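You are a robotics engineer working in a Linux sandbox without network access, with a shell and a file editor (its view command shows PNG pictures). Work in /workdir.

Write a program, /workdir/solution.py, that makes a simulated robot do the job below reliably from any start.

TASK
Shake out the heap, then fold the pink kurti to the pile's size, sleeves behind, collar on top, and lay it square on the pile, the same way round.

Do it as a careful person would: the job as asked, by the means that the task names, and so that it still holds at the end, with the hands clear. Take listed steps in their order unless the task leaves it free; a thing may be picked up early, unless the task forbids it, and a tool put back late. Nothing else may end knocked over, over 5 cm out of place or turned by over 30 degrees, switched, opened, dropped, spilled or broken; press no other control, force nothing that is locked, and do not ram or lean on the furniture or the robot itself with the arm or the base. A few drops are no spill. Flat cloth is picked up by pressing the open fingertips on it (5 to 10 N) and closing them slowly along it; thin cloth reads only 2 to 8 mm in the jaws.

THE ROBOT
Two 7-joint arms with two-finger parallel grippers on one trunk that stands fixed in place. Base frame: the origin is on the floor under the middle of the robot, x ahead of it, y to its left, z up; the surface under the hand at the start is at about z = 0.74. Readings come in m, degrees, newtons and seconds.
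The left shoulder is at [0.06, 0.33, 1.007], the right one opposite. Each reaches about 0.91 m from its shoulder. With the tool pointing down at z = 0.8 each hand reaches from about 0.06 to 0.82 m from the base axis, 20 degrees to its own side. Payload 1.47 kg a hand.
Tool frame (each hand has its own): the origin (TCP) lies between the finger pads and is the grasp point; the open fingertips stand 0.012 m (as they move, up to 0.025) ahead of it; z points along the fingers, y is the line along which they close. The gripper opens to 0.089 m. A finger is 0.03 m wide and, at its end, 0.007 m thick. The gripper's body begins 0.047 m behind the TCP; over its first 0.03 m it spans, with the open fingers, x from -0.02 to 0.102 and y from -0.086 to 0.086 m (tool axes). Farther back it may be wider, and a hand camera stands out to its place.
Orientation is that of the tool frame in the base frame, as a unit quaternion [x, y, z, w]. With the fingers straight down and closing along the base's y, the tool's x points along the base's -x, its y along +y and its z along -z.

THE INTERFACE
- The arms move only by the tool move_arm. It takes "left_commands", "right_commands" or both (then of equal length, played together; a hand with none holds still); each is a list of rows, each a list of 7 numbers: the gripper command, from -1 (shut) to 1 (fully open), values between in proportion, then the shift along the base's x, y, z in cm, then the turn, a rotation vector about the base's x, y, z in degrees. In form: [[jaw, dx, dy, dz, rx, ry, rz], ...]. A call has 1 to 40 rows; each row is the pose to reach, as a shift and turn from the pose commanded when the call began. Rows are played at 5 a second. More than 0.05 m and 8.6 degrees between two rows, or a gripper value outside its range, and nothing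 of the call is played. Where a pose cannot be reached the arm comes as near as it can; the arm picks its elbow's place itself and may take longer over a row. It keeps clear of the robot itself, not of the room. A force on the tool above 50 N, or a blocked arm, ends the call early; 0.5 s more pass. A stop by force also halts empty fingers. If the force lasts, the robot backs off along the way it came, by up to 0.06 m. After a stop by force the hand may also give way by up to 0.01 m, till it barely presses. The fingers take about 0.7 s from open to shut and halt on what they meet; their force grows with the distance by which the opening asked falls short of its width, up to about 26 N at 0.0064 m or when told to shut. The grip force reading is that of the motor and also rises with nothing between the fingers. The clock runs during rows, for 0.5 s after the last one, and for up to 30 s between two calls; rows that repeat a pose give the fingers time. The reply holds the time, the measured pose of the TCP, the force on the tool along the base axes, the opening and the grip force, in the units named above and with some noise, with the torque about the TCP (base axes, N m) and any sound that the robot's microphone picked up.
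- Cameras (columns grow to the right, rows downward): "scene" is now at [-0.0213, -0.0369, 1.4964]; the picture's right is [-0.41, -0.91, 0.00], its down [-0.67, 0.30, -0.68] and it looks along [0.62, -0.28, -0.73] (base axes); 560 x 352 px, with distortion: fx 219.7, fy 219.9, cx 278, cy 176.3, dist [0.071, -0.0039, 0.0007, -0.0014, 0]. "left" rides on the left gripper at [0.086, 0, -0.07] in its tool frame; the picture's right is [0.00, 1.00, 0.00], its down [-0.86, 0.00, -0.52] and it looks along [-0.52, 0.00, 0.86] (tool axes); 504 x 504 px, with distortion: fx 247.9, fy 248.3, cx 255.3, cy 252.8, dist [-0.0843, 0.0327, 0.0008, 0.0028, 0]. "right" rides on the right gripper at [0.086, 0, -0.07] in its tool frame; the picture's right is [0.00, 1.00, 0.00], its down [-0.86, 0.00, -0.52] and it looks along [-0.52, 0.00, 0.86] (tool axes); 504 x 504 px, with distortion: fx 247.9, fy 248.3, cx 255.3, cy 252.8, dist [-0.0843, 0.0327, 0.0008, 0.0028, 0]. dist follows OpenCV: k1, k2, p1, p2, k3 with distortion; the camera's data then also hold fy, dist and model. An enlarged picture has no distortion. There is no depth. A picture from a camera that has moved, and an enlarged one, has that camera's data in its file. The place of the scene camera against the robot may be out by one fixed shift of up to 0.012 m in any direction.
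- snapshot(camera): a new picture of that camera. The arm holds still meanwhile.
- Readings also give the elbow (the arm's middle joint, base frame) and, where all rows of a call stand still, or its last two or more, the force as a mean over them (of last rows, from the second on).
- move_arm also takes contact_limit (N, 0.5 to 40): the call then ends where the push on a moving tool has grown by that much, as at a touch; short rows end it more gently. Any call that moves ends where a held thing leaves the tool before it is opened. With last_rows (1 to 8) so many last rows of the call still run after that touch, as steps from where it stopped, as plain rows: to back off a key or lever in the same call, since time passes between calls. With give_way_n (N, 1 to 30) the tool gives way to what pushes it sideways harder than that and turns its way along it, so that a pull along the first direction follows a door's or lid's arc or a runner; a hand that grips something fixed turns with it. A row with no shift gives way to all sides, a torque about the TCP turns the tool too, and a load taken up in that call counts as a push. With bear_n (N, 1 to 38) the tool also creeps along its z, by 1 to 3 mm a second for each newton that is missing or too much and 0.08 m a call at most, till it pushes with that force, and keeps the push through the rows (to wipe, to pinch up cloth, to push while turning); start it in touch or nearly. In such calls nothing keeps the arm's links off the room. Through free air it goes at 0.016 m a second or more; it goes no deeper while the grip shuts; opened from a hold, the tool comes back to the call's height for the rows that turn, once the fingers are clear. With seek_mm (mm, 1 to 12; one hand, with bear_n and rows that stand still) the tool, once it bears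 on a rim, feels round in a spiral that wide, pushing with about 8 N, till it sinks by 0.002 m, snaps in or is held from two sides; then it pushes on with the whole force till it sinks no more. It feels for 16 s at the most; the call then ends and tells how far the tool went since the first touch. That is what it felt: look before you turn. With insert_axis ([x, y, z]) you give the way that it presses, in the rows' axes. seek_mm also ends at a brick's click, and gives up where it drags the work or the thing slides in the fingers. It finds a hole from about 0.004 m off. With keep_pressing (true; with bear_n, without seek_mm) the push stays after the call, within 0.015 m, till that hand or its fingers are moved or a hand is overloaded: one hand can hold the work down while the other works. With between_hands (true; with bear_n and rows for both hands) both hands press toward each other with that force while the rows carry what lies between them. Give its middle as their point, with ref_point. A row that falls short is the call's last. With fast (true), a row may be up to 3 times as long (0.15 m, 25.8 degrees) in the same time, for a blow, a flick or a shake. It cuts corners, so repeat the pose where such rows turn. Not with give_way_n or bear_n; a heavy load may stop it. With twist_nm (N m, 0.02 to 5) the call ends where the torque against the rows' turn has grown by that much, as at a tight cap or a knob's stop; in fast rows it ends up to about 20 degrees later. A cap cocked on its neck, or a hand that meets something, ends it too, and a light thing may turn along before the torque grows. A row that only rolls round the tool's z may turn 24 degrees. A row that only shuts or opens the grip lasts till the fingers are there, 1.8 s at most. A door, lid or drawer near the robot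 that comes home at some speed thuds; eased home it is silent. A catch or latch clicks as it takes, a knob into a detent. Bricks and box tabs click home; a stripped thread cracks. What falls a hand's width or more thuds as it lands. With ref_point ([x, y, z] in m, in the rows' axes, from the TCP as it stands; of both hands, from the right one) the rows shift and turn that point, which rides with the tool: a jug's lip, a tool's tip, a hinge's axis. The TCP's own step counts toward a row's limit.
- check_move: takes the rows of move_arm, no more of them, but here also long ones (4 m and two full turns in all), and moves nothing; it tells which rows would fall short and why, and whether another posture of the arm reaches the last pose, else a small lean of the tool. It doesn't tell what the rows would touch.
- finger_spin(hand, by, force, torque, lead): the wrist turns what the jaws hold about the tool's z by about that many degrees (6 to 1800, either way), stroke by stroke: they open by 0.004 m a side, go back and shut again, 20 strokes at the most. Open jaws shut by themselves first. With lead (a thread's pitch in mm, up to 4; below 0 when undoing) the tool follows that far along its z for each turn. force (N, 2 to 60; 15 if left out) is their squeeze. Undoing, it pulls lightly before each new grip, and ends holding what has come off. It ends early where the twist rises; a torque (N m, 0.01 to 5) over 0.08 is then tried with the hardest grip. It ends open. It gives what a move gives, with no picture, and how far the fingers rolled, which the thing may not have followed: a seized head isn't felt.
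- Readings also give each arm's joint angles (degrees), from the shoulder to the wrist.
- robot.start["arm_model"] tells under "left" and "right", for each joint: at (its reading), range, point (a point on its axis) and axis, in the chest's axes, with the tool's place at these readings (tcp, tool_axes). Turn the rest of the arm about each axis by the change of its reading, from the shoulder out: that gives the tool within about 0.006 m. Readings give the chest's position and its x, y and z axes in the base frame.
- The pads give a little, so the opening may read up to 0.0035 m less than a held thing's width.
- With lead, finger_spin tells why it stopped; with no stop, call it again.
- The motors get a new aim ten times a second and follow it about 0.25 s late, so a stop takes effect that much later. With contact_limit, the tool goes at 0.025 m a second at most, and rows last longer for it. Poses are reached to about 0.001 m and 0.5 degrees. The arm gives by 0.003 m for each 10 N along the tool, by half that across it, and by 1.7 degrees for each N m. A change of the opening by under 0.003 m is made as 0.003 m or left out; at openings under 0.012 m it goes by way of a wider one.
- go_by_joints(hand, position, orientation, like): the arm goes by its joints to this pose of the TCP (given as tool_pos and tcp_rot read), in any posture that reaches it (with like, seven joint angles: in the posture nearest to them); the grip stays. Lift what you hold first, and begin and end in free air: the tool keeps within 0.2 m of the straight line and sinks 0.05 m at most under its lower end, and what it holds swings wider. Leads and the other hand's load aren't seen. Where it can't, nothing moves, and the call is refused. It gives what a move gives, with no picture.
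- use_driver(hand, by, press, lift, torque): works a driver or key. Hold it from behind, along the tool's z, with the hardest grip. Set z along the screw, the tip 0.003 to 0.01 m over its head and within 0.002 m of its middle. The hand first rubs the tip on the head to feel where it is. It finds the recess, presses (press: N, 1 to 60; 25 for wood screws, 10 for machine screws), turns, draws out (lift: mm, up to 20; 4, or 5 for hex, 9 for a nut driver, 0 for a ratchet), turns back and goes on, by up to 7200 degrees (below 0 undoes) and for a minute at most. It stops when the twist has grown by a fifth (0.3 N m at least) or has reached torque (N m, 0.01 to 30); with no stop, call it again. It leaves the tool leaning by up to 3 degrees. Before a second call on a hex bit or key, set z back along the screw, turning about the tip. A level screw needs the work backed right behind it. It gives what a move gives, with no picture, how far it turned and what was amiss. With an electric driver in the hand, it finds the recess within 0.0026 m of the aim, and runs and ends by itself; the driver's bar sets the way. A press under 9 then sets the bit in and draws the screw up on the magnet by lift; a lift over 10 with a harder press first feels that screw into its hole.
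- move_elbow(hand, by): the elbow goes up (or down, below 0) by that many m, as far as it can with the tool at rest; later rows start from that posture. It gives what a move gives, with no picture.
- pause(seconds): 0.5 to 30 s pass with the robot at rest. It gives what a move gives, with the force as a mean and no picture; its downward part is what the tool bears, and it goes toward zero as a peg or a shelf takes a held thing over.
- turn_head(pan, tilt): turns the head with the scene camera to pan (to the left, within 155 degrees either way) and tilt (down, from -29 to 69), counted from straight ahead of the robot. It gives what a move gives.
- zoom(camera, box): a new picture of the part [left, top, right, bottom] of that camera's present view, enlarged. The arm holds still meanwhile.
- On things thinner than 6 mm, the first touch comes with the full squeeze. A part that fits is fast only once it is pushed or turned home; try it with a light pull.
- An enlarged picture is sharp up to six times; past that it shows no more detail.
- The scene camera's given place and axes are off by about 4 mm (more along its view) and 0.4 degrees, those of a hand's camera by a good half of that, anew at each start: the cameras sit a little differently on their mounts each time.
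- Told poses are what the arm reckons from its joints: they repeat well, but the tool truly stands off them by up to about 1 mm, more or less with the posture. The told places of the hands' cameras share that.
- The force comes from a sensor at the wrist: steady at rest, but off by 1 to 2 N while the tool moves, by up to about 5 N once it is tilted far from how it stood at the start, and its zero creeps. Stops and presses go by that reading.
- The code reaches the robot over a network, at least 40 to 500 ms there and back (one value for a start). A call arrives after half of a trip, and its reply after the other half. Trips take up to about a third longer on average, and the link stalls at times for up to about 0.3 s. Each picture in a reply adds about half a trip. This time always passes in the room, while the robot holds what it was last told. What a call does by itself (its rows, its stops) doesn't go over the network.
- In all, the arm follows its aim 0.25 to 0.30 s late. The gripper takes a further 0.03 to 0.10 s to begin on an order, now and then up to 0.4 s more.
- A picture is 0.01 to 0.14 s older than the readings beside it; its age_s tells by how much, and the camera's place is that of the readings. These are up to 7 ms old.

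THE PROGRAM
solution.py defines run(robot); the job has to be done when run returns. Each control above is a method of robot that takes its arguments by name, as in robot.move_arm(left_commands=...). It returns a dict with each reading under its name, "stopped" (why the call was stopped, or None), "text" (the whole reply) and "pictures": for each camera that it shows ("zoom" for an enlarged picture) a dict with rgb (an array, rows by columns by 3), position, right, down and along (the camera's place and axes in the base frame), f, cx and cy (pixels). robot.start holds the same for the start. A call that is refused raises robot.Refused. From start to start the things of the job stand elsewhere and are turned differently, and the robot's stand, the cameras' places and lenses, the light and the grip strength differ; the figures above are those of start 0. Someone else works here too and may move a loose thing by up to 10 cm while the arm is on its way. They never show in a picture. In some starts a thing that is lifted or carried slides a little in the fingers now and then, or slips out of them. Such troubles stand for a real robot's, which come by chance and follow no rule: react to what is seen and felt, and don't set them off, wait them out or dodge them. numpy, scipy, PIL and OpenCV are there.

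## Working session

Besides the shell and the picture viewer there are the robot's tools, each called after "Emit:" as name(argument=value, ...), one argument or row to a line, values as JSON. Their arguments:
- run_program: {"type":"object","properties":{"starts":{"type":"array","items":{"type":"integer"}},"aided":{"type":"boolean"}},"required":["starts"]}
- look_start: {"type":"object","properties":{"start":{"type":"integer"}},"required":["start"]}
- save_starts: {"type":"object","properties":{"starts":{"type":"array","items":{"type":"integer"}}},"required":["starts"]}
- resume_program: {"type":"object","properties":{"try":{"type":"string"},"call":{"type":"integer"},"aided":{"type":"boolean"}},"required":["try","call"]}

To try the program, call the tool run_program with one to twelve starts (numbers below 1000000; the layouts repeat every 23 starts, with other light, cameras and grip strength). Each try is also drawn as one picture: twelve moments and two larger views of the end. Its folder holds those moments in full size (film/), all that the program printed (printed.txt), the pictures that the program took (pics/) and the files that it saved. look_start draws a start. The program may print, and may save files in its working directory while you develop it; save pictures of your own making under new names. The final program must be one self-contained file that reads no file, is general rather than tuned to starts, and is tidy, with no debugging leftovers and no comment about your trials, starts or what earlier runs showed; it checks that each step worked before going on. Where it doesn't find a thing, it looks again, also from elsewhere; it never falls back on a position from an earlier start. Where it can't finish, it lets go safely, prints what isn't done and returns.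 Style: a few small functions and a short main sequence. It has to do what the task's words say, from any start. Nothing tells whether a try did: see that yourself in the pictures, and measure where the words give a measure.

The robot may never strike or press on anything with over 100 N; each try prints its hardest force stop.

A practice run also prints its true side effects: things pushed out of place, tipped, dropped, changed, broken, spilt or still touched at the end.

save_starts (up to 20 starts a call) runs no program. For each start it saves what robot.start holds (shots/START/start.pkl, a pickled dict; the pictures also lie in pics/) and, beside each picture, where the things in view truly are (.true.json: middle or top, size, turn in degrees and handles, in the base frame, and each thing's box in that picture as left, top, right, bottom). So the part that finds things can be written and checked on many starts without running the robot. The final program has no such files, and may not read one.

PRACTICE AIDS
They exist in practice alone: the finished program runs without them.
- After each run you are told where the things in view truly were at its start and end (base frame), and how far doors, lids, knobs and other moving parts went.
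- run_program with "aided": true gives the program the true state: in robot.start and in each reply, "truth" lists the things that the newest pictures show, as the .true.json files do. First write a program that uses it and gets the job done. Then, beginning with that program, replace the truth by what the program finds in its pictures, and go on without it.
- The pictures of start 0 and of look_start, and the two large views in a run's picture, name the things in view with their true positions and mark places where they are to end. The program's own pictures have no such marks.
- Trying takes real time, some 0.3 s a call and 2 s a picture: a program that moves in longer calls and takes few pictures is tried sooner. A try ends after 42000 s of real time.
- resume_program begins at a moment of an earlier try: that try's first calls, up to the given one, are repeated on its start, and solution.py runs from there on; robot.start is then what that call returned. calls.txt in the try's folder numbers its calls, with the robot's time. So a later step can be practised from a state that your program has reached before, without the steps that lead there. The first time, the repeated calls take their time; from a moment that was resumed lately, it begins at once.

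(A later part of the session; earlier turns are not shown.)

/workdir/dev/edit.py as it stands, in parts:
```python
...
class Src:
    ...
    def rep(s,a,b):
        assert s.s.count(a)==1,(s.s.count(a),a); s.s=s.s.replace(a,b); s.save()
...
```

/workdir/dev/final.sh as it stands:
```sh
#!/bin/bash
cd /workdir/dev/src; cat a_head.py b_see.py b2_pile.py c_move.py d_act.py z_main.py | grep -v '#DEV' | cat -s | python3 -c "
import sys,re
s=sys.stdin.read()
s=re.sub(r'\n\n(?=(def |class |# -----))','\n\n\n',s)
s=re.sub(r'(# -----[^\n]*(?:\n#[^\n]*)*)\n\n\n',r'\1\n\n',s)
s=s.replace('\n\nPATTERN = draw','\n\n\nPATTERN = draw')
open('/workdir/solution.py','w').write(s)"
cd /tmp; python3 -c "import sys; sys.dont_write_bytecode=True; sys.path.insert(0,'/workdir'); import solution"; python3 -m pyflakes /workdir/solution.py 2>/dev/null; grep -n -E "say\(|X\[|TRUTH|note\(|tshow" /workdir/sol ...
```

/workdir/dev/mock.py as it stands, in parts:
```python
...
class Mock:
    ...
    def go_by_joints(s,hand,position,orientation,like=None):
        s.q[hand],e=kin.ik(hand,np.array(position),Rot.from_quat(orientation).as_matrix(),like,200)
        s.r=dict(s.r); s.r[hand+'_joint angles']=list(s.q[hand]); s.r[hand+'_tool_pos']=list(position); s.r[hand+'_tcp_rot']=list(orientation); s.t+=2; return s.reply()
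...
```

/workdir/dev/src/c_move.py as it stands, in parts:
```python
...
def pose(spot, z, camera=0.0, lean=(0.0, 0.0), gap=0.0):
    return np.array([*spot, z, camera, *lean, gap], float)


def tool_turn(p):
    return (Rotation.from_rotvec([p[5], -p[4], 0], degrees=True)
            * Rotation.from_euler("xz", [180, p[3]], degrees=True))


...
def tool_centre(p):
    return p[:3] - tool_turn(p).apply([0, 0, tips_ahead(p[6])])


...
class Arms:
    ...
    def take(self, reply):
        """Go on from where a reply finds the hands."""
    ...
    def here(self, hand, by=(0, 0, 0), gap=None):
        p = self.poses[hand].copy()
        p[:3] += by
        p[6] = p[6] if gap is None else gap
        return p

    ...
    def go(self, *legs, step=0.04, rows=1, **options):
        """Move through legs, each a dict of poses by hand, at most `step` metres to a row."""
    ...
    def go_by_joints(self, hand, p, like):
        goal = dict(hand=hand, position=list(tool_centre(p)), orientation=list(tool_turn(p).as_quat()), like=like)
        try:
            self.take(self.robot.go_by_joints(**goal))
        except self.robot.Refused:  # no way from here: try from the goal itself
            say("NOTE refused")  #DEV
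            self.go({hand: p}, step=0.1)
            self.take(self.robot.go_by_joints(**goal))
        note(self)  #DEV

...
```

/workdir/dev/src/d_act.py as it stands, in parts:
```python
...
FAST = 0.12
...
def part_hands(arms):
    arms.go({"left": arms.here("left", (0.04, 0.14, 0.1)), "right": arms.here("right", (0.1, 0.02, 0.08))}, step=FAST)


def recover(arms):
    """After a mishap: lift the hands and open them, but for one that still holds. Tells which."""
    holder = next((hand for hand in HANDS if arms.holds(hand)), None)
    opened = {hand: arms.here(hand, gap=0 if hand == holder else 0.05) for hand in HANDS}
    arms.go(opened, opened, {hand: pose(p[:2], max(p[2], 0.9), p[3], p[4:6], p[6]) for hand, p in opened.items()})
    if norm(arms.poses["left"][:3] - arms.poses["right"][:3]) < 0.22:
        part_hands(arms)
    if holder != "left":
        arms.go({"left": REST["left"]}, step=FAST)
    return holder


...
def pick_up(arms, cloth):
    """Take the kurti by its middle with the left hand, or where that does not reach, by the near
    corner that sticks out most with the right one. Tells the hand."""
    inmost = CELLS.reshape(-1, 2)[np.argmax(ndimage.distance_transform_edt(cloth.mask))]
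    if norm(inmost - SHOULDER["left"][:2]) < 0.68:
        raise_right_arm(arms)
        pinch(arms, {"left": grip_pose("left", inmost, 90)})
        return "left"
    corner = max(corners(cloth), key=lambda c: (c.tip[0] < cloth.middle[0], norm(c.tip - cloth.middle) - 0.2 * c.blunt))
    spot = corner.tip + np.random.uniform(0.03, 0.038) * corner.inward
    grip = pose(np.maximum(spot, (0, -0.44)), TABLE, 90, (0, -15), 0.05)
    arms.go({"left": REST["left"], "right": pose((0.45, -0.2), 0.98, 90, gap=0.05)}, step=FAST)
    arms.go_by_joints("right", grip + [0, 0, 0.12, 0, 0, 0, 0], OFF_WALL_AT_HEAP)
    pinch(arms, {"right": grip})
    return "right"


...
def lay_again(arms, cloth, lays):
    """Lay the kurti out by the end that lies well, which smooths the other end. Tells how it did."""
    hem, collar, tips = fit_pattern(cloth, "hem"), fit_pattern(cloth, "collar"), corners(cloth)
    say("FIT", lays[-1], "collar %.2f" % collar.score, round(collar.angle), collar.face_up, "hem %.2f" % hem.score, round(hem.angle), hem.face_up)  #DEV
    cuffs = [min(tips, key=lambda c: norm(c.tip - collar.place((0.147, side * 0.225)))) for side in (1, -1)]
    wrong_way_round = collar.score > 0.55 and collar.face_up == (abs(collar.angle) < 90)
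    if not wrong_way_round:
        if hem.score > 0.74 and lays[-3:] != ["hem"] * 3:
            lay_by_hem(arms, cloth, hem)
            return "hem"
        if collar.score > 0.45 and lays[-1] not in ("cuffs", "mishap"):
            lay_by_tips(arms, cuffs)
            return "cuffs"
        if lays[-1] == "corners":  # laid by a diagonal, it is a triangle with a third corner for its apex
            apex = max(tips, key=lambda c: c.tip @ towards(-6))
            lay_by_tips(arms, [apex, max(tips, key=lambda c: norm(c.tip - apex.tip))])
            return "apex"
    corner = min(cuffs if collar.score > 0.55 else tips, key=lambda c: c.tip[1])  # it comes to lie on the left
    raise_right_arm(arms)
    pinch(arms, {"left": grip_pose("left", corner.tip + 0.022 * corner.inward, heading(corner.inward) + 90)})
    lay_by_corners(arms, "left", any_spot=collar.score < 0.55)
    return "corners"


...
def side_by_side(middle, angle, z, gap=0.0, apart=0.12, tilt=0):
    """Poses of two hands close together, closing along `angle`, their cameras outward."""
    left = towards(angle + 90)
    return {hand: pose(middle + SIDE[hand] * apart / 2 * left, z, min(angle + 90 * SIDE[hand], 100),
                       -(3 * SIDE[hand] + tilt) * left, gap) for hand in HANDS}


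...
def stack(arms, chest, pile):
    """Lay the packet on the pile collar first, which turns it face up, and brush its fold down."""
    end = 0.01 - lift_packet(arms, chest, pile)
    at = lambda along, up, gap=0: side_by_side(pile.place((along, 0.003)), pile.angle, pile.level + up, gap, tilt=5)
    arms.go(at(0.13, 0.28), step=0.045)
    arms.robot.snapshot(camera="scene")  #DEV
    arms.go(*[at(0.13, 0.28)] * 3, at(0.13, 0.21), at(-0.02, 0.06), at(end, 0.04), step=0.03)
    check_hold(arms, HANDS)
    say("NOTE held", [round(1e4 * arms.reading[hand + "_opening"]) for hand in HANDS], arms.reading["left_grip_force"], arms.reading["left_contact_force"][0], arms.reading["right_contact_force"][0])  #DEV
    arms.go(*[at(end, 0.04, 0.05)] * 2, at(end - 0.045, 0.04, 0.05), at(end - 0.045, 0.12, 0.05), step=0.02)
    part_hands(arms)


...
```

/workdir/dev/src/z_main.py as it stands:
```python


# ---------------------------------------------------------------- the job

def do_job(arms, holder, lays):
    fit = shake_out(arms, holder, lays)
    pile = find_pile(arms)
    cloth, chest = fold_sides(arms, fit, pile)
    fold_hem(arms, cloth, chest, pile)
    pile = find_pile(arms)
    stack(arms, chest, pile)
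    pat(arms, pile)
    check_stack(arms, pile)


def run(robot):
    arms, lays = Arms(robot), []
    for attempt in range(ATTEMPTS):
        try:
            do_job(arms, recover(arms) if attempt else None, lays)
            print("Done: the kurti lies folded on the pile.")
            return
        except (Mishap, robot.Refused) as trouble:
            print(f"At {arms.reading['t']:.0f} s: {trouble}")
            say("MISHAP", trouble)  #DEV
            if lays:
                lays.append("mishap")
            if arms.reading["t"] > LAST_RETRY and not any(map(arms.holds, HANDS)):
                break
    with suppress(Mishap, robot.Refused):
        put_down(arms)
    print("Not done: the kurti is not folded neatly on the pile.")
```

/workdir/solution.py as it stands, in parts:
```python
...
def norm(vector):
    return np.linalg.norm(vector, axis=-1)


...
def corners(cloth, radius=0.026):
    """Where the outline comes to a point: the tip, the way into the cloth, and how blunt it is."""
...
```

```bash
cd /workdir; cat dev/edit.py; awk 'length>108 {print FILENAME": "FNR": "length}' dev/src/a_head.py dev/src/b_see.py dev/src/b2_pile.py dev/src/c_move.py dev/src/d_act.py dev/src/z_main.py; grep -n "#DEV" dev/src/*.py | grep -v "^dev/src/e" | head -40; cat dev/mock.py
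```

```text
import re
class Src:
    def __init__(s,p): s.p='/workdir/dev/src/'+p; s.s=open(s.p).read()
    def fn(s,name,new):
        i=s.s.index('def '+name+'('); j=re.search(r'\n\n\n',s.s[i:]); j=i+j.end() if j else len(s.s)
        s.s=s.s[:i]+(new.strip('\n')+'\n\n\n' if new else '')+s.s[j:]; s.save()
    def rep(s,a,b):
        assert s.s.count(a)==1,(s.s.count(a),a); s.s=s.s.replace(a,b); s.save()
    def save(s): open(s.p,'w').write(s.s.rstrip('\n')+'\n')
dev/src/b2_pile.py: 10: 183
dev/src/c_move.py: 111: 114
dev/src/d_act.py: 69: 211
dev/src/d_act.py: 107: 187
dev/src/d_act.py: 130: 118
dev/src/d_act.py: 137: 114
dev/src/d_act.py: 165: 120
dev/src/d_act.py: 252: 109
dev/src/d_act.py: 260: 152
dev/src/d_act.py: 274: 111
dev/src/d_act.py: 276: 109
dev/src/d_act.py: 374: 153
dev/src/d_act.py: 391: 245
dev/src/d_act.py: 427: 116
dev/src/d_act.py: 432: 204
dev/src/d_act.py: 460: 244
dev/src/b2_pile.py:10:    say("FLAT", round(fit.angle), np.array(edges), "body %.3f" % sample(cloth.mask, fit.place(body)).mean(), "out %.3f %.3f" % (out.min(), out.max()), "st", len(cloth.stitches))  #DEV
dev/src/b2_pile.py:38:    say("ENDS", (along > rim).sum(), (along < -rim).sum())  #DEV
dev/src/b_see.py:26:                           rgb=rgb,  #DEV
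dev/src/c_move.py:103:        self.reading = reply; note(self, options)  #DEV
dev/src/c_move.py:115:            say("NOTE refused")  #DEV
dev/src/c_move.py:118:        note(self)  #DEV
dev/src/c_move.py:125:        tshow(reply)  #DEV
dev/src/d_act.py:69:            say("PILE", round(pile.level, 4), pile.origin, pile.angle, round(pile.length, 3), round(pile.width, 3), "true", *[(t["centre"], t["yaw"] + 90) for t in TRUTH.values() if "yellow" in t["name"]])  #DEV
dev/src/d_act.py:107:    say("PINCH", {h: (grips[h][6], round(arms.poses[h][2], 4), arms.reading[h + "_opening"], arms.reading[h + "_grip_force"], arms.reading[h + "_contact_force"][2]) for h in grips})  #DEV
dev/src/d_act.py:224:    say("WIDTH %.3f" % width, arms.reading["left_contact_force"], arms.reading["right_contact_force"])  #DEV
dev/src/d_act.py:260:    say("FIT", lays[-1], "collar %.2f" % collar.score, round(collar.angle), collar.face_up, "hem %.2f" % hem.score, round(hem.angle), hem.face_up)  #DEV
dev/src/d_act.py:332:        say("NOTE s%d" % side, (1000 * spot).round())  #DEV
dev/src/d_act.py:346:        say("NOTE h%d" % side, (1000 * spot).round())  #DEV
dev/src/d_act.py:357:    strip(cloth, fit, "STRIP")  #DEV
dev/src/d_act.py:374:    say("NOTE shape", (1000 * (found - size)).round(), "fill %.2f" % (len(cells) * CELL ** 2 / found.prod()), "bulge %.0f" % (1000 * bulge(cells)))  #DEV
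dev/src/d_act.py:389:def strip(cloth, fit, name):  #DEV
dev/src/d_act.py:390:    cells = fit.own(cloth.cells)  #DEV
dev/src/d_act.py:391:    say(name, np.percentile(cells[:, 0], [0, 100]), [(1000 * np.percentile(cells[abs(cells[:, 0] - d) < 0.01, 1], [0, 100])).round().astype(int).tolist() for d in (0.05, 0.12, 0.2, 0.28, 0.34, 0.39) if (abs(cells[:, 0] - d) < 0.01).any()])  #DEV
dev/src/d_act.py:414:    say("NOTE bite", [round(1e4 * arms.reading[hand + "_opening"]) for hand in HANDS])  #DEV
dev/src/d_act.py:429:    arms.robot.snapshot(camera="scene")  #DEV
dev/src/d_act.py:432:    say("NOTE held", [round(1e4 * arms.reading[hand + "_opening"]) for hand in HANDS], arms.reading["left_grip_force"], arms.reading["left_contact_force"][0], arms.reading["right_contact_force"][0])  #DEV
dev/src/d_act.py:454:    side_view(arms, pile)  #DEV
dev/src/d_act.py:460:    say("NOTE stack", (1000 * overhang.T.ravel()).round(), "aside %.3f" % aside, "bare %.4f" % area(view.yellow & ~grow(mask, 0.024)), "top", TRUTH.get("pink kurti", {}).get("top_z"), TRUTH.get("pink kurti", {}).get("centre", [0] * 3)[2])  #DEV
dev/src/z_main.py:25:            say("MISHAP", trouble)  #DEV
import sys,os,pickle,json,numpy as np,cv2,importlib.util
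from scipy.spatial.transform import Rotation as Rot
sys.path.insert(0,'/workdir/dev'); import geo,kin
class Refused(Exception): pass
class Mock:
    Refused=Refused
    def __init__(s,S,start=0,shapes=None):
        s.S=S; s.start=pickle.load(open(f'/workdir/shots/{start}/start.pkl','rb')); s.r=dict(s.start); s.t=0; s.shapes=shapes; s.n=0
        s.truth=s.start['truth']=json.load(open(f'/workdir/shots/{start}/pics/000_scene.true.json'))['things']
        s.q={h:np.array(s.r[h+'_joint angles']) for h in S.HANDS}
    def reply(s): s.r=dict(s.r,t=round(s.t,1),text='',stopped=None,pictures={}); return s.r
    def turn_head(s,**k): return s.reply()
    def zoom(s,**k): return {}
    def pause(s,seconds): s.t+=seconds; return s.reply()
    def move_elbow(s,**k): return s.reply()
    def go_by_joints(s,hand,position,orientation,like=None):
        s.q[hand],e=kin.ik(hand,np.array(position),Rot.from_quat(orientation).as_matrix(),like,200)
        s.r=dict(s.r); s.r[hand+'_joint angles']=list(s.q[hand]); s.r[hand+'_tool_pos']=list(position); s.r[hand+'_tcp_rot']=list(orientation); s.t+=2; return s.reply()
    def move_arm(s,fast=False,**k):
        json.dumps(k); s.r=dict(s.r); m=3 if fast else 1
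        assert not(fast and 'bear_n' in k)
        for h in s.S.HANDS:
            if h+'_commands' not in k: continue
            rows=np.array(k[h+'_commands'])
            if k.get('contact_limit',9)<5: rows=rows[:1]
            pass; assert len(rows)<=40 and abs(rows[:,0]).max()<=1
            p0=np.array(s.r[h+'_tool_pos']); R0=Rot.from_quat(s.r[h+'_tcp_rot']); p,R=p0,R0
            for row in rows:
                p1=p0+row[1:4]/100; R1=Rot.from_rotvec(row[4:],degrees=True)*R0
                d=np.linalg.norm(p1-p); a=np.degrees((R1*R.inv()).magnitude())
                if d>0.05*m or a>8.6*m: print('ROW LIMIT',h,round(d,3),round(a,1),fast,sys._getframe(3).f_code.co_name)
                p,R=p1,R1
                s.q[h],e=kin.ik(h,p,R.as_matrix(),s.q[h],20)
                if h=='right':
                    pts=kin.fk(h,s.q[h],True)[2]
                    if min(pts[3][1],pts[5][1])<-0.35: print('WALL',p.round(2),pts[3].round(2),pts[5].round(2),s.q[h].round(),sys._getframe(3).f_code.co_name)
                if e>0.004: print('REACH',h,p.round(2),round(e,3),s.q[h].round(),sys._getframe(3).f_code.co_name)
            s.r[h+'_tool_pos']=list(p); s.r[h+'_tcp_rot']=list(R.as_quat()); s.r[h+'_opening']=max(0.004,(rows[-1,0]+1)/2*0.089); s.r[h+'_grip_force']=20.; s.r[h+'_joint angles']=list(s.q[h])
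        s.t+=0.2*len(rows)+0.8
        return s.reply()
    def snapshot(s,camera):
        if camera=='scene': return {}
        R=Rot.from_quat(s.r[camera+'_tcp_rot']); c=dict(s.start['pictures'][camera]); S=s.S
        c['position']=s.r[camera+'_tool_pos']+R.apply([0.086,0,-0.07]); c['right'],c['down'],c['along']=R.apply([[0,1,0],[-0.856,0,-0.517],[-0.517,0,0.856]])
        im=np.full((504,504,3),190,np.uint8)
        def poly(pts,col,z=0.744):
            pts=np.array(pts); pts=np.vstack([np.linspace(a,b,12) for a,b in zip(pts,np.roll(pts,-1,0))])
            uv=geo.project(c,np.c_[pts,np.full(len(pts),z)]); uv=uv[uv[:,0]>-5000]
            if len(uv)>2: cv2.fillPoly(im,[uv.astype(np.int32)],col)
        k,y=s.truth[0],s.truth[1]
        T=S.turned(y['yaw']+90); box=np.array([(-.115,-.095),(.1,-.095),(.115,-.05),(.115,.05),(.1,.095),(-.115,.095)])
        poly(y['centre'][:2]+box@T,(200,150,30),0.782); poly(y['centre'][:2]+np.array([(.06,-.04),(.11,-.05),(.11,.05),(.06,.04)])@T,(150,110,20),0.782)
        s.n+=1; s.t+=0.3
        for sh in s.shapes(s,camera,sys._getframe(2)): poly(sh,(170,50,85))
        if getattr(s,'up',0): s.up=0; poly([(0.6,0.29),(0.6,0.31),(0.55,0.31),(0.55,0.29)],(210,160,90))
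        return dict(pictures={camera:dict(c,rgb=im)},truth=s.truth)
def shapes(s,camera,frame):
    names=[]
    while frame: names.append(frame.f_code.co_name); frame=frame.f_back
    k=s.truth[0]; y=s.truth[1]; c=np.array(k['centre'][:2]); H=s.S.HALF; T=s.S.turned; W=np.vstack([H,H[-2:0:-1]*(1,-1)])
    rect=lambda L:np.array([(0,-.095),(L,-.095),(L,.095),(0,.095)])
    if 'find_pile' in names: return []
    if 'search' in names: return [[np.array(k['own_corners'][2][:2])-(0.015,0),c+(0,-0.08),c+(0.08,0),c+(0,0.08)]]
    if 'lay_by_corners' in names: return [[(0.42,0.45),(0.5,0.3),(0.42,0.05),(0.36,0.3)]]
    if 'check_stack' in names: return [(rect(0.229)-(0.115,0))@T(y['yaw']+90)+y['centre'][:2]]
    if 'fold_hem' in names or 'lift_packet' in names: return [rect(0.225)@T(-6)+(0.24,0.33)]
    if 'fold_sides' in names:
        s.folds=getattr(s,'folds',0)+1
        if s.folds%5==0: return [rect(0.43)@T(-6)+(0.24,0.33)]
    else:
        s.surveys=getattr(s,'surveys',0)+1
        if s.surveys==1: return [[(0.33,0.61),(0.28,0.11),(0.45,0.17),(0.61,0.44)]]
        if s.surveys==2: return [np.maximum(W,(0.13,-1))@T(-6)+(0.18,0.37)]
    return [W@T(-6)+(0.24,0.33)]
if __name__=='__main__':
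    os.makedirs('/tmp/mock',exist_ok=True); os.chdir('/tmp/mock'); sys.dont_write_bytecode=True
    for v in map(int,sys.argv[1:]):
        sp=importlib.util.spec_from_file_location('sol','/workdir/solution.py'); S=importlib.util.module_from_spec(sp); sp.loader.exec_module(S)
        S.variant=lambda tag:v
        m=Mock(S,v%23,shapes); S.run(m); print('variant',v,'t',round(m.t)); os.system("grep -A12 -E 'CRASH' log.txt; grep -E 'MISHAP|FIT|FLAT|PILE|NOTE s' log.txt")
```

```bash
cd /workdir/dev; python3 - <<'E'
from edit import Src
c=Src('c_move.py')
c.rep('''        goal = dict(hand=hand, position=list(tool_centre(p)), orientation=list(tool_turn(p).as_quat()), like=like)
''','''        goal = dict(hand=hand, position=list(tool_centre(p)), orientation=list(tool_turn(p).as_quat()),
                    like=like)
''')
c.rep('''        try:
            self.take(self.robot.go_by_joints(**goal))
        except''','''        try:
            self.take(self.robot.go_by_joints(**goal))
        except''')
d=Src('d_act.py')
d.rep('''    arms.go({"left": arms.here("left", (0.04, 0.14, 0.1)), "right": arms.here("right", (0.1, 0.02, 0.08))}, step=FAST)
''','''    ways = {"left": (0.04, 0.14, 0.1), "right": (0.1, 0.02, 0.08)}
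    arms.go({hand: arms.here(hand, way) for hand, way in ways.items()}, step=FAST)
''')
d.rep('''    arms.go(opened, opened, {hand: pose(p[:2], max(p[2], 0.9), p[3], p[4:6], p[6]) for hand, p in opened.items()})
''','''    lifted = {hand: pose(p[:2], max(p[2], 0.9), p[3], p[4:6], p[6]) for hand, p in opened.items()}
    arms.go(opened, opened, lifted)
''')
d.rep('''    corner = max(corners(cloth), key=lambda c: (c.tip[0] < cloth.middle[0], norm(c.tip - cloth.middle) - 0.2 * c.blunt))
''','''    corner = max(corners(cloth),
                 key=lambda c: (c.tip[0] < cloth.middle[0], norm(c.tip - cloth.middle) - 0.2 * c.blunt))
''')
d.rep('''    corner = min(cuffs if collar.score > 0.55 else tips, key=lambda c: c.tip[1])  # it comes to lie on the left
''','''    corner = min(cuffs if collar.score > 0.55 else tips, key=lambda c: c.tip[1])  # will lie on the left
''')
d.rep('''    at = lambda along, up, gap=0: side_by_side(pile.place((along, 0.003)), pile.angle, pile.level + up, gap, tilt=5)
''','''    at = lambda along, up, gap=0: side_by_side(pile.place((along, 0.003)), pile.angle, pile.level + up,
                                               gap, tilt=5)
''')
E
./final.sh; cd /workdir; awk 'length>110 {print FILENAME": "FNR": "length}' solution.py; timeout 300 python3 dev/mock.py 2 2>&1 | head -20
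```

```text
866 /workdir/solution.py
FLAT 141 [0.78  0.786 0.    0.   ] body 0.538 out -0.246 0.217 st 0
FIT corners collar 0.41 139 False hem 0.72 -31 False
FLAT -5 [0.825 0.411 0.524 0.   ] body 0.715 out -0.243 0.252 st 0
FIT apex collar 0.33 1 False hem 0.98 -6 False
FLAT -6 [0.975 0.981 0.97  0.981] body 1.000 out -0.248 0.248 st 0
PILE 0.7812 [ 0.443 -0.079] 26.0 0.242 0.201 true ([0.443, -0.08, 0.771], 26.0)
NOTE s-1 [113. 229.]
NOTE s-1 [116. 228.]
NOTE shape [-2. -2.] fill 0.99 bulge 3
PILE 0.7812 [ 0.443 -0.079] 26.0 0.242 0.201 true ([0.443, -0.08, 0.771], 26.0)
NOTE shape [-4. -2.] fill 0.99 bulge 2
MISHAP the kurti is not face up on the pile
WALL [ 0.42 -0.22  1.03] [-0.04 -0.35  1.29] [ 0.29 -0.24  1.24] [ 15. -31.   4. 140.  -4.  55. -33.] pick_up
WALL [ 0.44 -0.21  1.02] [ 0.   -0.35  1.3 ] [ 0.33 -0.23  1.25] [ 20. -22.  -1. 132.  -3.  62. -51.] pick_up
REACH right [0.29 0.26 1.  ] 0.004 [ 43.  36.  39.  69. -22.  80. 175.] lift_packet
At 230 s: the kurti is not face up on the pile
REACH right [0.29 0.26 1.  ] 0.004 [ 43.  36.  39.  69. -22.  80. 175.] lift_packet
At 378 s: the kurti is not face up on the pile
REACH right [0.29 0.26 1.  ] 0.004 [ 43.  36.  39.  69. -22.  80. 175.] lift_packet
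At 526 s: the kurti is not face up on the pile
```

```bash
cd /workdir; cp solution.py dev/final_v1.py; md5sum solution.py
```

```text
18b6d89784858e9528dbdf3c58e71d35  solution.py
```

Emit:
run_program(
  starts=[100,101,102,103,104,105,106,107,108,109,110,111],
)

```text
start 100: the program ran to its end; ended at 306 s after 125 calls; force stops 0; side effects: none; picture: runs/023_start100/film.png
truly, at the start (base frame, m): pink kurti middle [0.656, -0.368, 0.772], its own corners (two of the hem, then the upper outer ends) [[0.662, -0.289, 0.741], [0.66, -0.362, 0.741], [0.552, -0.404, 0.741], [0.739, -0.324, 0.741]], the middle of its top edge [0.622, -0.448, 0.745], 21% lying open; folded yellow kurti middle [0.449, -0.1, 0.771], turned -62.0 degrees; folded green kurti middle [0.456, -0.096, 0.75], turned -65.0 degrees
truly, at the end (base frame, m): pink kurti middle [0.43, -0.111, 0.794], its own corners (two of the hem, then the upper outer ends) [[0.488, -0.028, 0.786], [0.531, -0.1, 0.788], [0.481, -0.137, 0.798], [0.438, -0.03, 0.792]], the middle of its top edge [0.544, -0.063, 0.783], 29% lying open; folded yellow kurti middle [0.449, -0.101, 0.771], turned -62.0 degrees; folded green kurti middle [0.456, -0.096, 0.75], turned -65.0 degrees
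Done: the kurti lies folded on the pile.

start 101: the program ran to its end; ended at 324 s after 125 calls; force stops 0; side effects: none; picture: runs/023_start101/film.png
truly, at the start (base frame, m): pink kurti middle [0.659, -0.269, 0.772], its own corners (two of the hem, then the upper outer ends) [[0.669, -0.191, 0.741], [0.663, -0.263, 0.741], [0.553, -0.3, 0.741], [0.745, -0.23, 0.741]], the middle of its top edge [0.621, -0.348, 0.745], 21% lying open; folded yellow kurti middle [0.389, -0.096, 0.771], turned -91.0 degrees; folded green kurti middle [0.399, -0.095, 0.75], turned -94.0 degrees
truly, at the end (base frame, m): pink kurti middle [0.368, -0.091, 0.794], its own corners (two of the hem, then the upper outer ends) [[0.459, -0.046, 0.784], [0.467, -0.152, 0.787], [0.395, -0.139, 0.792], [0.391, -0.019, 0.793]], the middle of its top edge [0.486, -0.106, 0.783], 28% lying open; folded yellow kurti middle [0.389, -0.096, 0.771], turned -91.0 degrees; folded green kurti middle [0.399, -0.095, 0.75], turned -94.0 degrees
Done: the kurti lies folded on the pile.

start 102: the program ran to its end; ended at 320 s after 138 calls; force stops 0; side effects: none; picture: runs/023_start102/film.png
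truly, at the start (base frame, m): pink kurti middle [0.664, -0.377, 0.772], its own corners (two of the hem, then the upper outer ends) [[0.656, -0.298, 0.741], [0.667, -0.37, 0.741], [0.567, -0.43, 0.741], [0.738, -0.32, 0.741]], the middle of its top edge [0.644, -0.462, 0.745], 20% lying open; folded yellow kurti middle [0.433, -0.093, 0.771], turned -109.0 degrees; folded green kurti middle [0.442, -0.091, 0.75], turned -111.0 degrees
truly, at the end (base frame, m): pink kurti middle [0.412, -0.09, 0.794], its own corners (two of the hem, then the upper outer ends) [[0.508, -0.096, 0.789], [0.47, -0.169, 0.785], [0.395, -0.184, 0.785], [0.478, -0.049, 0.793]], the middle of its top edge [0.528, -0.139, 0.783], 29% lying open; folded yellow kurti middle [0.433, -0.093, 0.771], turned -109.0 degrees; folded green kurti middle [0.442, -0.091, 0.75], turned -111.0 degrees
Done: the kurti lies folded on the pile.

start 103: the program ran to its end; ended at 298 s after 137 calls; force stops 0; side effects: none; picture: runs/023_start103/film.png
truly, at the start (base frame, m): pink kurti middle [0.686, -0.284, 0.772], its own corners (two of the hem, then the upper outer ends) [[0.654, -0.212, 0.741], [0.687, -0.277, 0.741], [0.61, -0.365, 0.741], [0.739, -0.206, 0.741]], the middle of its top edge [0.693, -0.371, 0.745], 21% lying open; folded yellow kurti middle [0.399, -0.14, 0.771], turned -100.0 degrees; folded green kurti middle [0.409, -0.143, 0.75], turned -102.0 degrees
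truly, at the end (base frame, m): pink kurti middle [0.38, -0.137, 0.794], its own corners (two of the hem, then the upper outer ends) [[0.475, -0.124, 0.79], [0.445, -0.177, 0.788], [0.391, -0.195, 0.8], [0.426, -0.071, 0.791]], the middle of its top edge [0.502, -0.165, 0.783], 28% lying open; folded yellow kurti middle [0.399, -0.14, 0.771], turned -100.0 degrees; folded green kurti middle [0.409, -0.143, 0.75], turned -102.0 degrees
Done: the kurti lies folded on the pile.

start 104: the program ran to its end; ended at 641 s after 281 calls; force stops 0; side effects: none; picture: runs/023_start104/film.png
truly, at the start (base frame, m): pink kurti middle [0.563, -0.361, 0.772], its own corners (two of the hem, then the upper outer ends) [[0.568, -0.282, 0.741], [0.567, -0.354, 0.741], [0.46, -0.399, 0.741], [0.646, -0.315, 0.741]], the middle of its top edge [0.531, -0.442, 0.745], 20% lying open; folded yellow kurti middle [0.417, -0.139, 0.771], turned -77.0 degrees; folded green kurti middle [0.427, -0.127, 0.75], turned -79.0 degrees
truly, at the end (base frame, m): pink kurti middle [0.391, -0.145, 0.794], its own corners (two of the hem, then the upper outer ends) [[0.467, -0.105, 0.788], [0.482, -0.174, 0.785], [0.443, -0.21, 0.797], [0.411, -0.072, 0.796]], the middle of its top edge [0.513, -0.116, 0.783], 29% lying open; folded yellow kurti middle [0.417, -0.139, 0.771], turned -76.0 degrees; folded green kurti middle [0.427, -0.127, 0.75], turned -79.0 degrees
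At 279 s: the kurti is not square on the pile
Done: the kurti lies folded on the pile.

start 105: the program ran to its end; ended at 739 s after 317 calls; force stops 0; side effects: none; picture: runs/023_start105/film.png
truly, at the start (base frame, m): pink kurti middle [0.607, -0.357, 0.772], its own corners (two of the hem, then the upper outer ends) [[0.605, -0.278, 0.741], [0.611, -0.351, 0.741], [0.507, -0.404, 0.741], [0.686, -0.305, 0.741]], the middle of its top edge [0.582, -0.441, 0.745], 21% lying open; folded yellow kurti middle [0.444, -0.09, 0.771], turned -82.0 degrees; folded green kurti middle [0.455, -0.079, 0.75], turned -85.0 degrees
truly, at the end (base frame, m): pink kurti middle [0.419, -0.091, 0.795], its own corners (two of the hem, then the upper outer ends) [[0.483, -0.039, 0.788], [0.497, -0.109, 0.786], [0.463, -0.16, 0.796], [0.433, -0.02, 0.795]], the middle of its top edge [0.545, -0.078, 0.783], 30% lying open; folded green kurti middle [0.455, -0.079, 0.75], turned -85.0 degrees
At 282 s: the kurti is not square on the pile
Done: the kurti lies folded on the pile.

start 106: the program ran to its end; ended at 304 s after 125 calls; force stops 0; side effects: none; picture: runs/023_start106/film.png
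truly, at the start (base frame, m): pink kurti middle [0.672, -0.365, 0.772], its own corners (two of the hem, then the upper outer ends) [[0.659, -0.286, 0.741], [0.674, -0.358, 0.741], [0.579, -0.425, 0.741], [0.742, -0.302, 0.741]], the middle of its top edge [0.658, -0.451, 0.745], 21% lying open; folded yellow kurti middle [0.434, -0.116, 0.771], turned -103.0 degrees; folded green kurti middle [0.444, -0.116, 0.75], turned -106.0 degrees
truly, at the end (base frame, m): pink kurti middle [0.415, -0.11, 0.794], its own corners (two of the hem, then the upper outer ends) [[0.511, -0.104, 0.785], [0.491, -0.168, 0.787], [0.42, -0.161, 0.797], [0.464, -0.068, 0.798]], the middle of its top edge [0.532, -0.148, 0.783], 28% lying open; folded yellow kurti middle [0.434, -0.116, 0.771], turned -103.0 degrees; folded green kurti middle [0.444, -0.116, 0.75], turned -106.0 degrees
Done: the kurti lies folded on the pile.

start 107: the program ran to its end; ended at 473 s after 249 calls; force stops 0; side effects: none; picture: runs/023_start107/film.png
truly, at the start (base frame, m): pink kurti middle [0.697, -0.318, 0.772], its own corners (two of the hem, then the upper outer ends) [[0.693, -0.239, 0.741], [0.701, -0.311, 0.741], [0.599, -0.368, 0.741], [0.774, -0.263, 0.741]], the middle of its top edge [0.675, -0.402, 0.745], 20% lying open; folded yellow kurti middle [0.438, -0.096, 0.771], turned -80.0 degrees; folded green kurti middle [0.449, -0.084, 0.75], turned -82.0 degrees
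truly, at the end (base frame, m): pink kurti middle [0.394, 0.368, 0.749], its own corners (two of the hem, then the upper outer ends) [[0.611, 0.394, 0.759], [0.549, 0.164, 0.742], [0.309, 0.2, 0.743], [0.365, 0.483, 0.754]], the middle of its top edge [0.354, 0.447, 0.772], 58% lying open; folded yellow kurti middle [0.438, -0.096, 0.771], turned -80.0 degrees; folded green kurti middle [0.449, -0.084, 0.75], turned -82.0 degrees; teal end bead middle [0.585, 0.761, 0.749], turned 90.0 degrees; pearl thread middle [0.658, 0.663, 0.745]
At 264 s: the kurti is not square on the pile
At 386 s: the cloth is out of reach
At 392 s: the cloth is out of reach
At 398 s: the cloth is out of reach
At 404 s: the cloth is out of reach
At 410 s: the cloth is out of reach
At 416 s: the cloth is out of reach
At 423 s: the cloth is out of reach
At 430 s: the cloth is out of reach
At 436 s: the cloth is out of reach
At 442 s: the cloth is out of reach
At 450 s: the cloth is out of reach
At 457 s: the cloth is out of reach
At 464 s: the cloth is out of reach
At 470 s: the cloth is out of reach
Not done: the kurti is not folded neatly on the pile.

start 108: the program ran to its end; ended at 797 s after 343 calls; force stops 0; side effects: none; picture: runs/023_start108/film.png
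truly, at the start (base frame, m): pink kurti middle [0.659, -0.266, 0.772], its own corners (two of the hem, then the upper outer ends) [[0.67, -0.187, 0.741], [0.663, -0.26, 0.741], [0.552, -0.294, 0.741], [0.745, -0.227, 0.741]], the middle of its top edge [0.62, -0.343, 0.745], 21% lying open; folded yellow kurti middle [0.409, -0.062, 0.771], turned -114.0 degrees; folded green kurti middle [0.419, -0.057, 0.75], turned -116.0 degrees
truly, at the end (base frame, m): pink kurti middle [0.401, -0.057, 0.794], its own corners (two of the hem, then the upper outer ends) [[0.493, -0.056, 0.784], [0.451, -0.138, 0.784], [0.405, -0.117, 0.792], [0.464, -0.023, 0.797]], the middle of its top edge [0.511, -0.118, 0.783], 29% lying open; folded yellow kurti middle [0.41, -0.062, 0.771], turned -114.0 degrees; folded green kurti middle [0.419, -0.057, 0.75], turned -116.0 degrees
At 123 s: the cloth is not in the fingers
At 127 s: an arm fell short
Done: the kurti lies folded on the pile.

start 109: the program ran to its end; ended at 301 s after 126 calls; force stops 0; side effects: none; picture: runs/023_start109/film.png
truly, at the start (base frame, m): pink kurti middle [0.661, -0.354, 0.772], its own corners (two of the hem, then the upper outer ends) [[0.676, -0.276, 0.741], [0.666, -0.348, 0.741], [0.554, -0.378, 0.741], [0.749, -0.32, 0.741]], the middle of its top edge [0.619, -0.43, 0.745], 21% lying open; folded yellow kurti middle [0.39, -0.119, 0.771], turned -108.0 degrees; folded green kurti middle [0.399, -0.117, 0.75], turned -110.0 degrees
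truly, at the end (base frame, m): pink kurti middle [0.374, -0.109, 0.793], its own corners (two of the hem, then the upper outer ends) [[0.465, -0.106, 0.787], [0.444, -0.158, 0.787], [0.392, -0.152, 0.791], [0.403, -0.059, 0.791]], the middle of its top edge [0.487, -0.154, 0.783], 28% lying open; folded yellow kurti middle [0.39, -0.119, 0.771], turned -108.0 degrees; folded green kurti middle [0.399, -0.117, 0.75], turned -110.0 degrees
Done: the kurti lies folded on the pile.

start 110: the program ran to its end; ended at 321 s after 140 calls; force stops 0; side effects: none; picture: runs/023_start110/film.png
truly, at the start (base frame, m): pink kurti middle [0.676, -0.283, 0.772], its own corners (two of the hem, then the upper outer ends) [[0.652, -0.207, 0.741], [0.677, -0.275, 0.741], [0.593, -0.355, 0.741], [0.736, -0.21, 0.741]], the middle of its top edge [0.675, -0.37, 0.745], 20% lying open; folded yellow kurti middle [0.446, -0.097, 0.771], turned -100.0 degrees; folded green kurti middle [0.456, -0.099, 0.75], turned -102.0 degrees
truly, at the end (base frame, m): pink kurti middle [0.428, -0.092, 0.794], its own corners (two of the hem, then the upper outer ends) [[0.515, -0.076, 0.786], [0.483, -0.174, 0.789], [0.437, -0.157, 0.789], [0.472, -0.039, 0.796]], the middle of its top edge [0.552, -0.113, 0.783], 30% lying open; folded yellow kurti middle [0.446, -0.097, 0.771], turned -100.0 degrees; folded green kurti middle [0.456, -0.099, 0.75], turned -102.0 degrees
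Done: the kurti lies folded on the pile.

start 111: the program ran to its end; ended at 277 s after 125 calls; force stops 0; side effects: none; picture: runs/023_start111/film.png
truly, at the start (base frame, m): pink kurti middle [0.644, -0.366, 0.772], its own corners (two of the hem, then the upper outer ends) [[0.652, -0.287, 0.741], [0.648, -0.36, 0.741], [0.539, -0.4, 0.741], [0.728, -0.324, 0.741]], the middle of its top edge [0.608, -0.446, 0.745], 21% lying open; folded yellow kurti middle [0.36, -0.107, 0.771], turned -91.0 degrees; folded green kurti middle [0.37, -0.105, 0.75], turned -94.0 degrees
truly, at the end (base frame, m): pink kurti middle [0.339, -0.102, 0.795], its own corners (two of the hem, then the upper outer ends) [[0.426, -0.1, 0.789], [0.415, -0.126, 0.794], [0.361, -0.177, 0.783], [0.37, -0.047, 0.794]], the middle of its top edge [0.456, -0.112, 0.783], 28% lying open; folded yellow kurti middle [0.36, -0.107, 0.771], turned -91.0 degrees; folded green kurti middle [0.37, -0.105, 0.75], turned -94.0 degrees
Done: the kurti lies folded on the pile.
```

```bash
cd /workdir; md5sum solution.py; ls runs/023_start100 runs/023_start100/film; ls runs/023_start100/pics | tail -8; tail -5 runs/023_start107/calls.txt | cut -c1-250; cat dev/fits.py | head -60
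```

```text
18b6d89784858e9528dbdf3c58e71d35  solution.py
runs/023_start100:
calls.txt
film
film.png
pics
printed.txt
solution.py

runs/023_start100/film:
00_0s.png
01_20s.png
02_40s.png
03_57s.png
04_77s.png
05_98s.png
06_126s.png
07_149s.png
08_186s.png
09_221s.png
10_262s.png
11_306s.png
114_left.json
114_left.png
117_left.json
117_left.png
120_left.json
120_left.png
158_left.json
158_left.png
245 468.7 s move_arm
246 470.1 s move_arm
247 470.2 s snapshot
248 471.8 s move_arm
249 473.2 s move_arm
import sys,glob,json,time; sys.path.insert(0,'/workdir/dev')
import geo
exec(open('/workdir/dev/src/a_head.py').read()); exec(open('/workdir/dev/src/b_see.py').read())
def view_of(f,z=0.744):
    c=geo.load(f[:-4])
    if 'dist' not in c:
        c['dist']=np.zeros(5); c['fy']=c['f']; c['rgb']=np.vstack([c['rgb'],c['rgb']*0])
    return top_view(c,z)
def px(p): return tuple(int(v) for v in ((np.asarray(p)-CORNER)/CELL)[::-1])
def base(view): return np.clip(view.rgb*190*np.where(view.seen,1,0.6)[...,None],0,255).astype(np.uint8).copy()
def crop(im,box=(0.16,0.82,-0.08,0.68),text='',s=1.0):
    a=px((box[0],box[2])); b=px((box[1],box[3])); im=im[a[1]:b[1],a[0]:b[0]][::-1,::-1].copy()
    if s!=1: im=cv2.resize(im,None,fx=s,fy=s,interpolation=cv2.INTER_AREA if s<1 else cv2.INTER_CUBIC)
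    for k,t in enumerate(text.split('\n')): cv2.putText(im,t,(3,12+13*k),0,0.42,(0,0,200),1)
    return im
def tile(ims,n,out='viz/a.png'):
    ims=ims+[ims[0]*0]*(-len(ims)%n); geo.save(out,np.vstack([np.hstack(ims[i:i+n]) for i in range(0,len(ims),n)]))
def name(f): return f.split('/')[1].replace('start','')+':'+f.split('/')[-1][:3]
def show_fits(fs,n=6,s=0.8):
    ims=[]
    for f in fs:
        v=view_of(f); c=find_cloth(v); im=base(v); text=name(f)
        if c:
            for end,col in (('hem',(0,200,0)),('collar',(0,0,255))):
                fit=fit_pattern(c,end); text+='\n%s %.2f f%.2f %s'%(end,fit.score,fit.filled,'up' if fit.face_up else '')
                for p,m,q in zip(fit.place(PATTERN.points),fit.met,PATTERN.points):
                    if (q[0]>0.25)==(end=='hem'): cv2.circle(im,px(p),1 if m>0.5 else 0,col,-1)
            for k in corners(c): cv2.circle(im,px(k.tip),3,(0,255,255),1)
        ims.append(crop(im,text=text,s=s))
    tile(ims,n)
if __name__=='__main__':
    t=time.time(); fs=[f for a in sys.argv[1:] for f in sorted(glob.glob(a))]; show_fits(fs); print(len(fs),time.time()-t)
```

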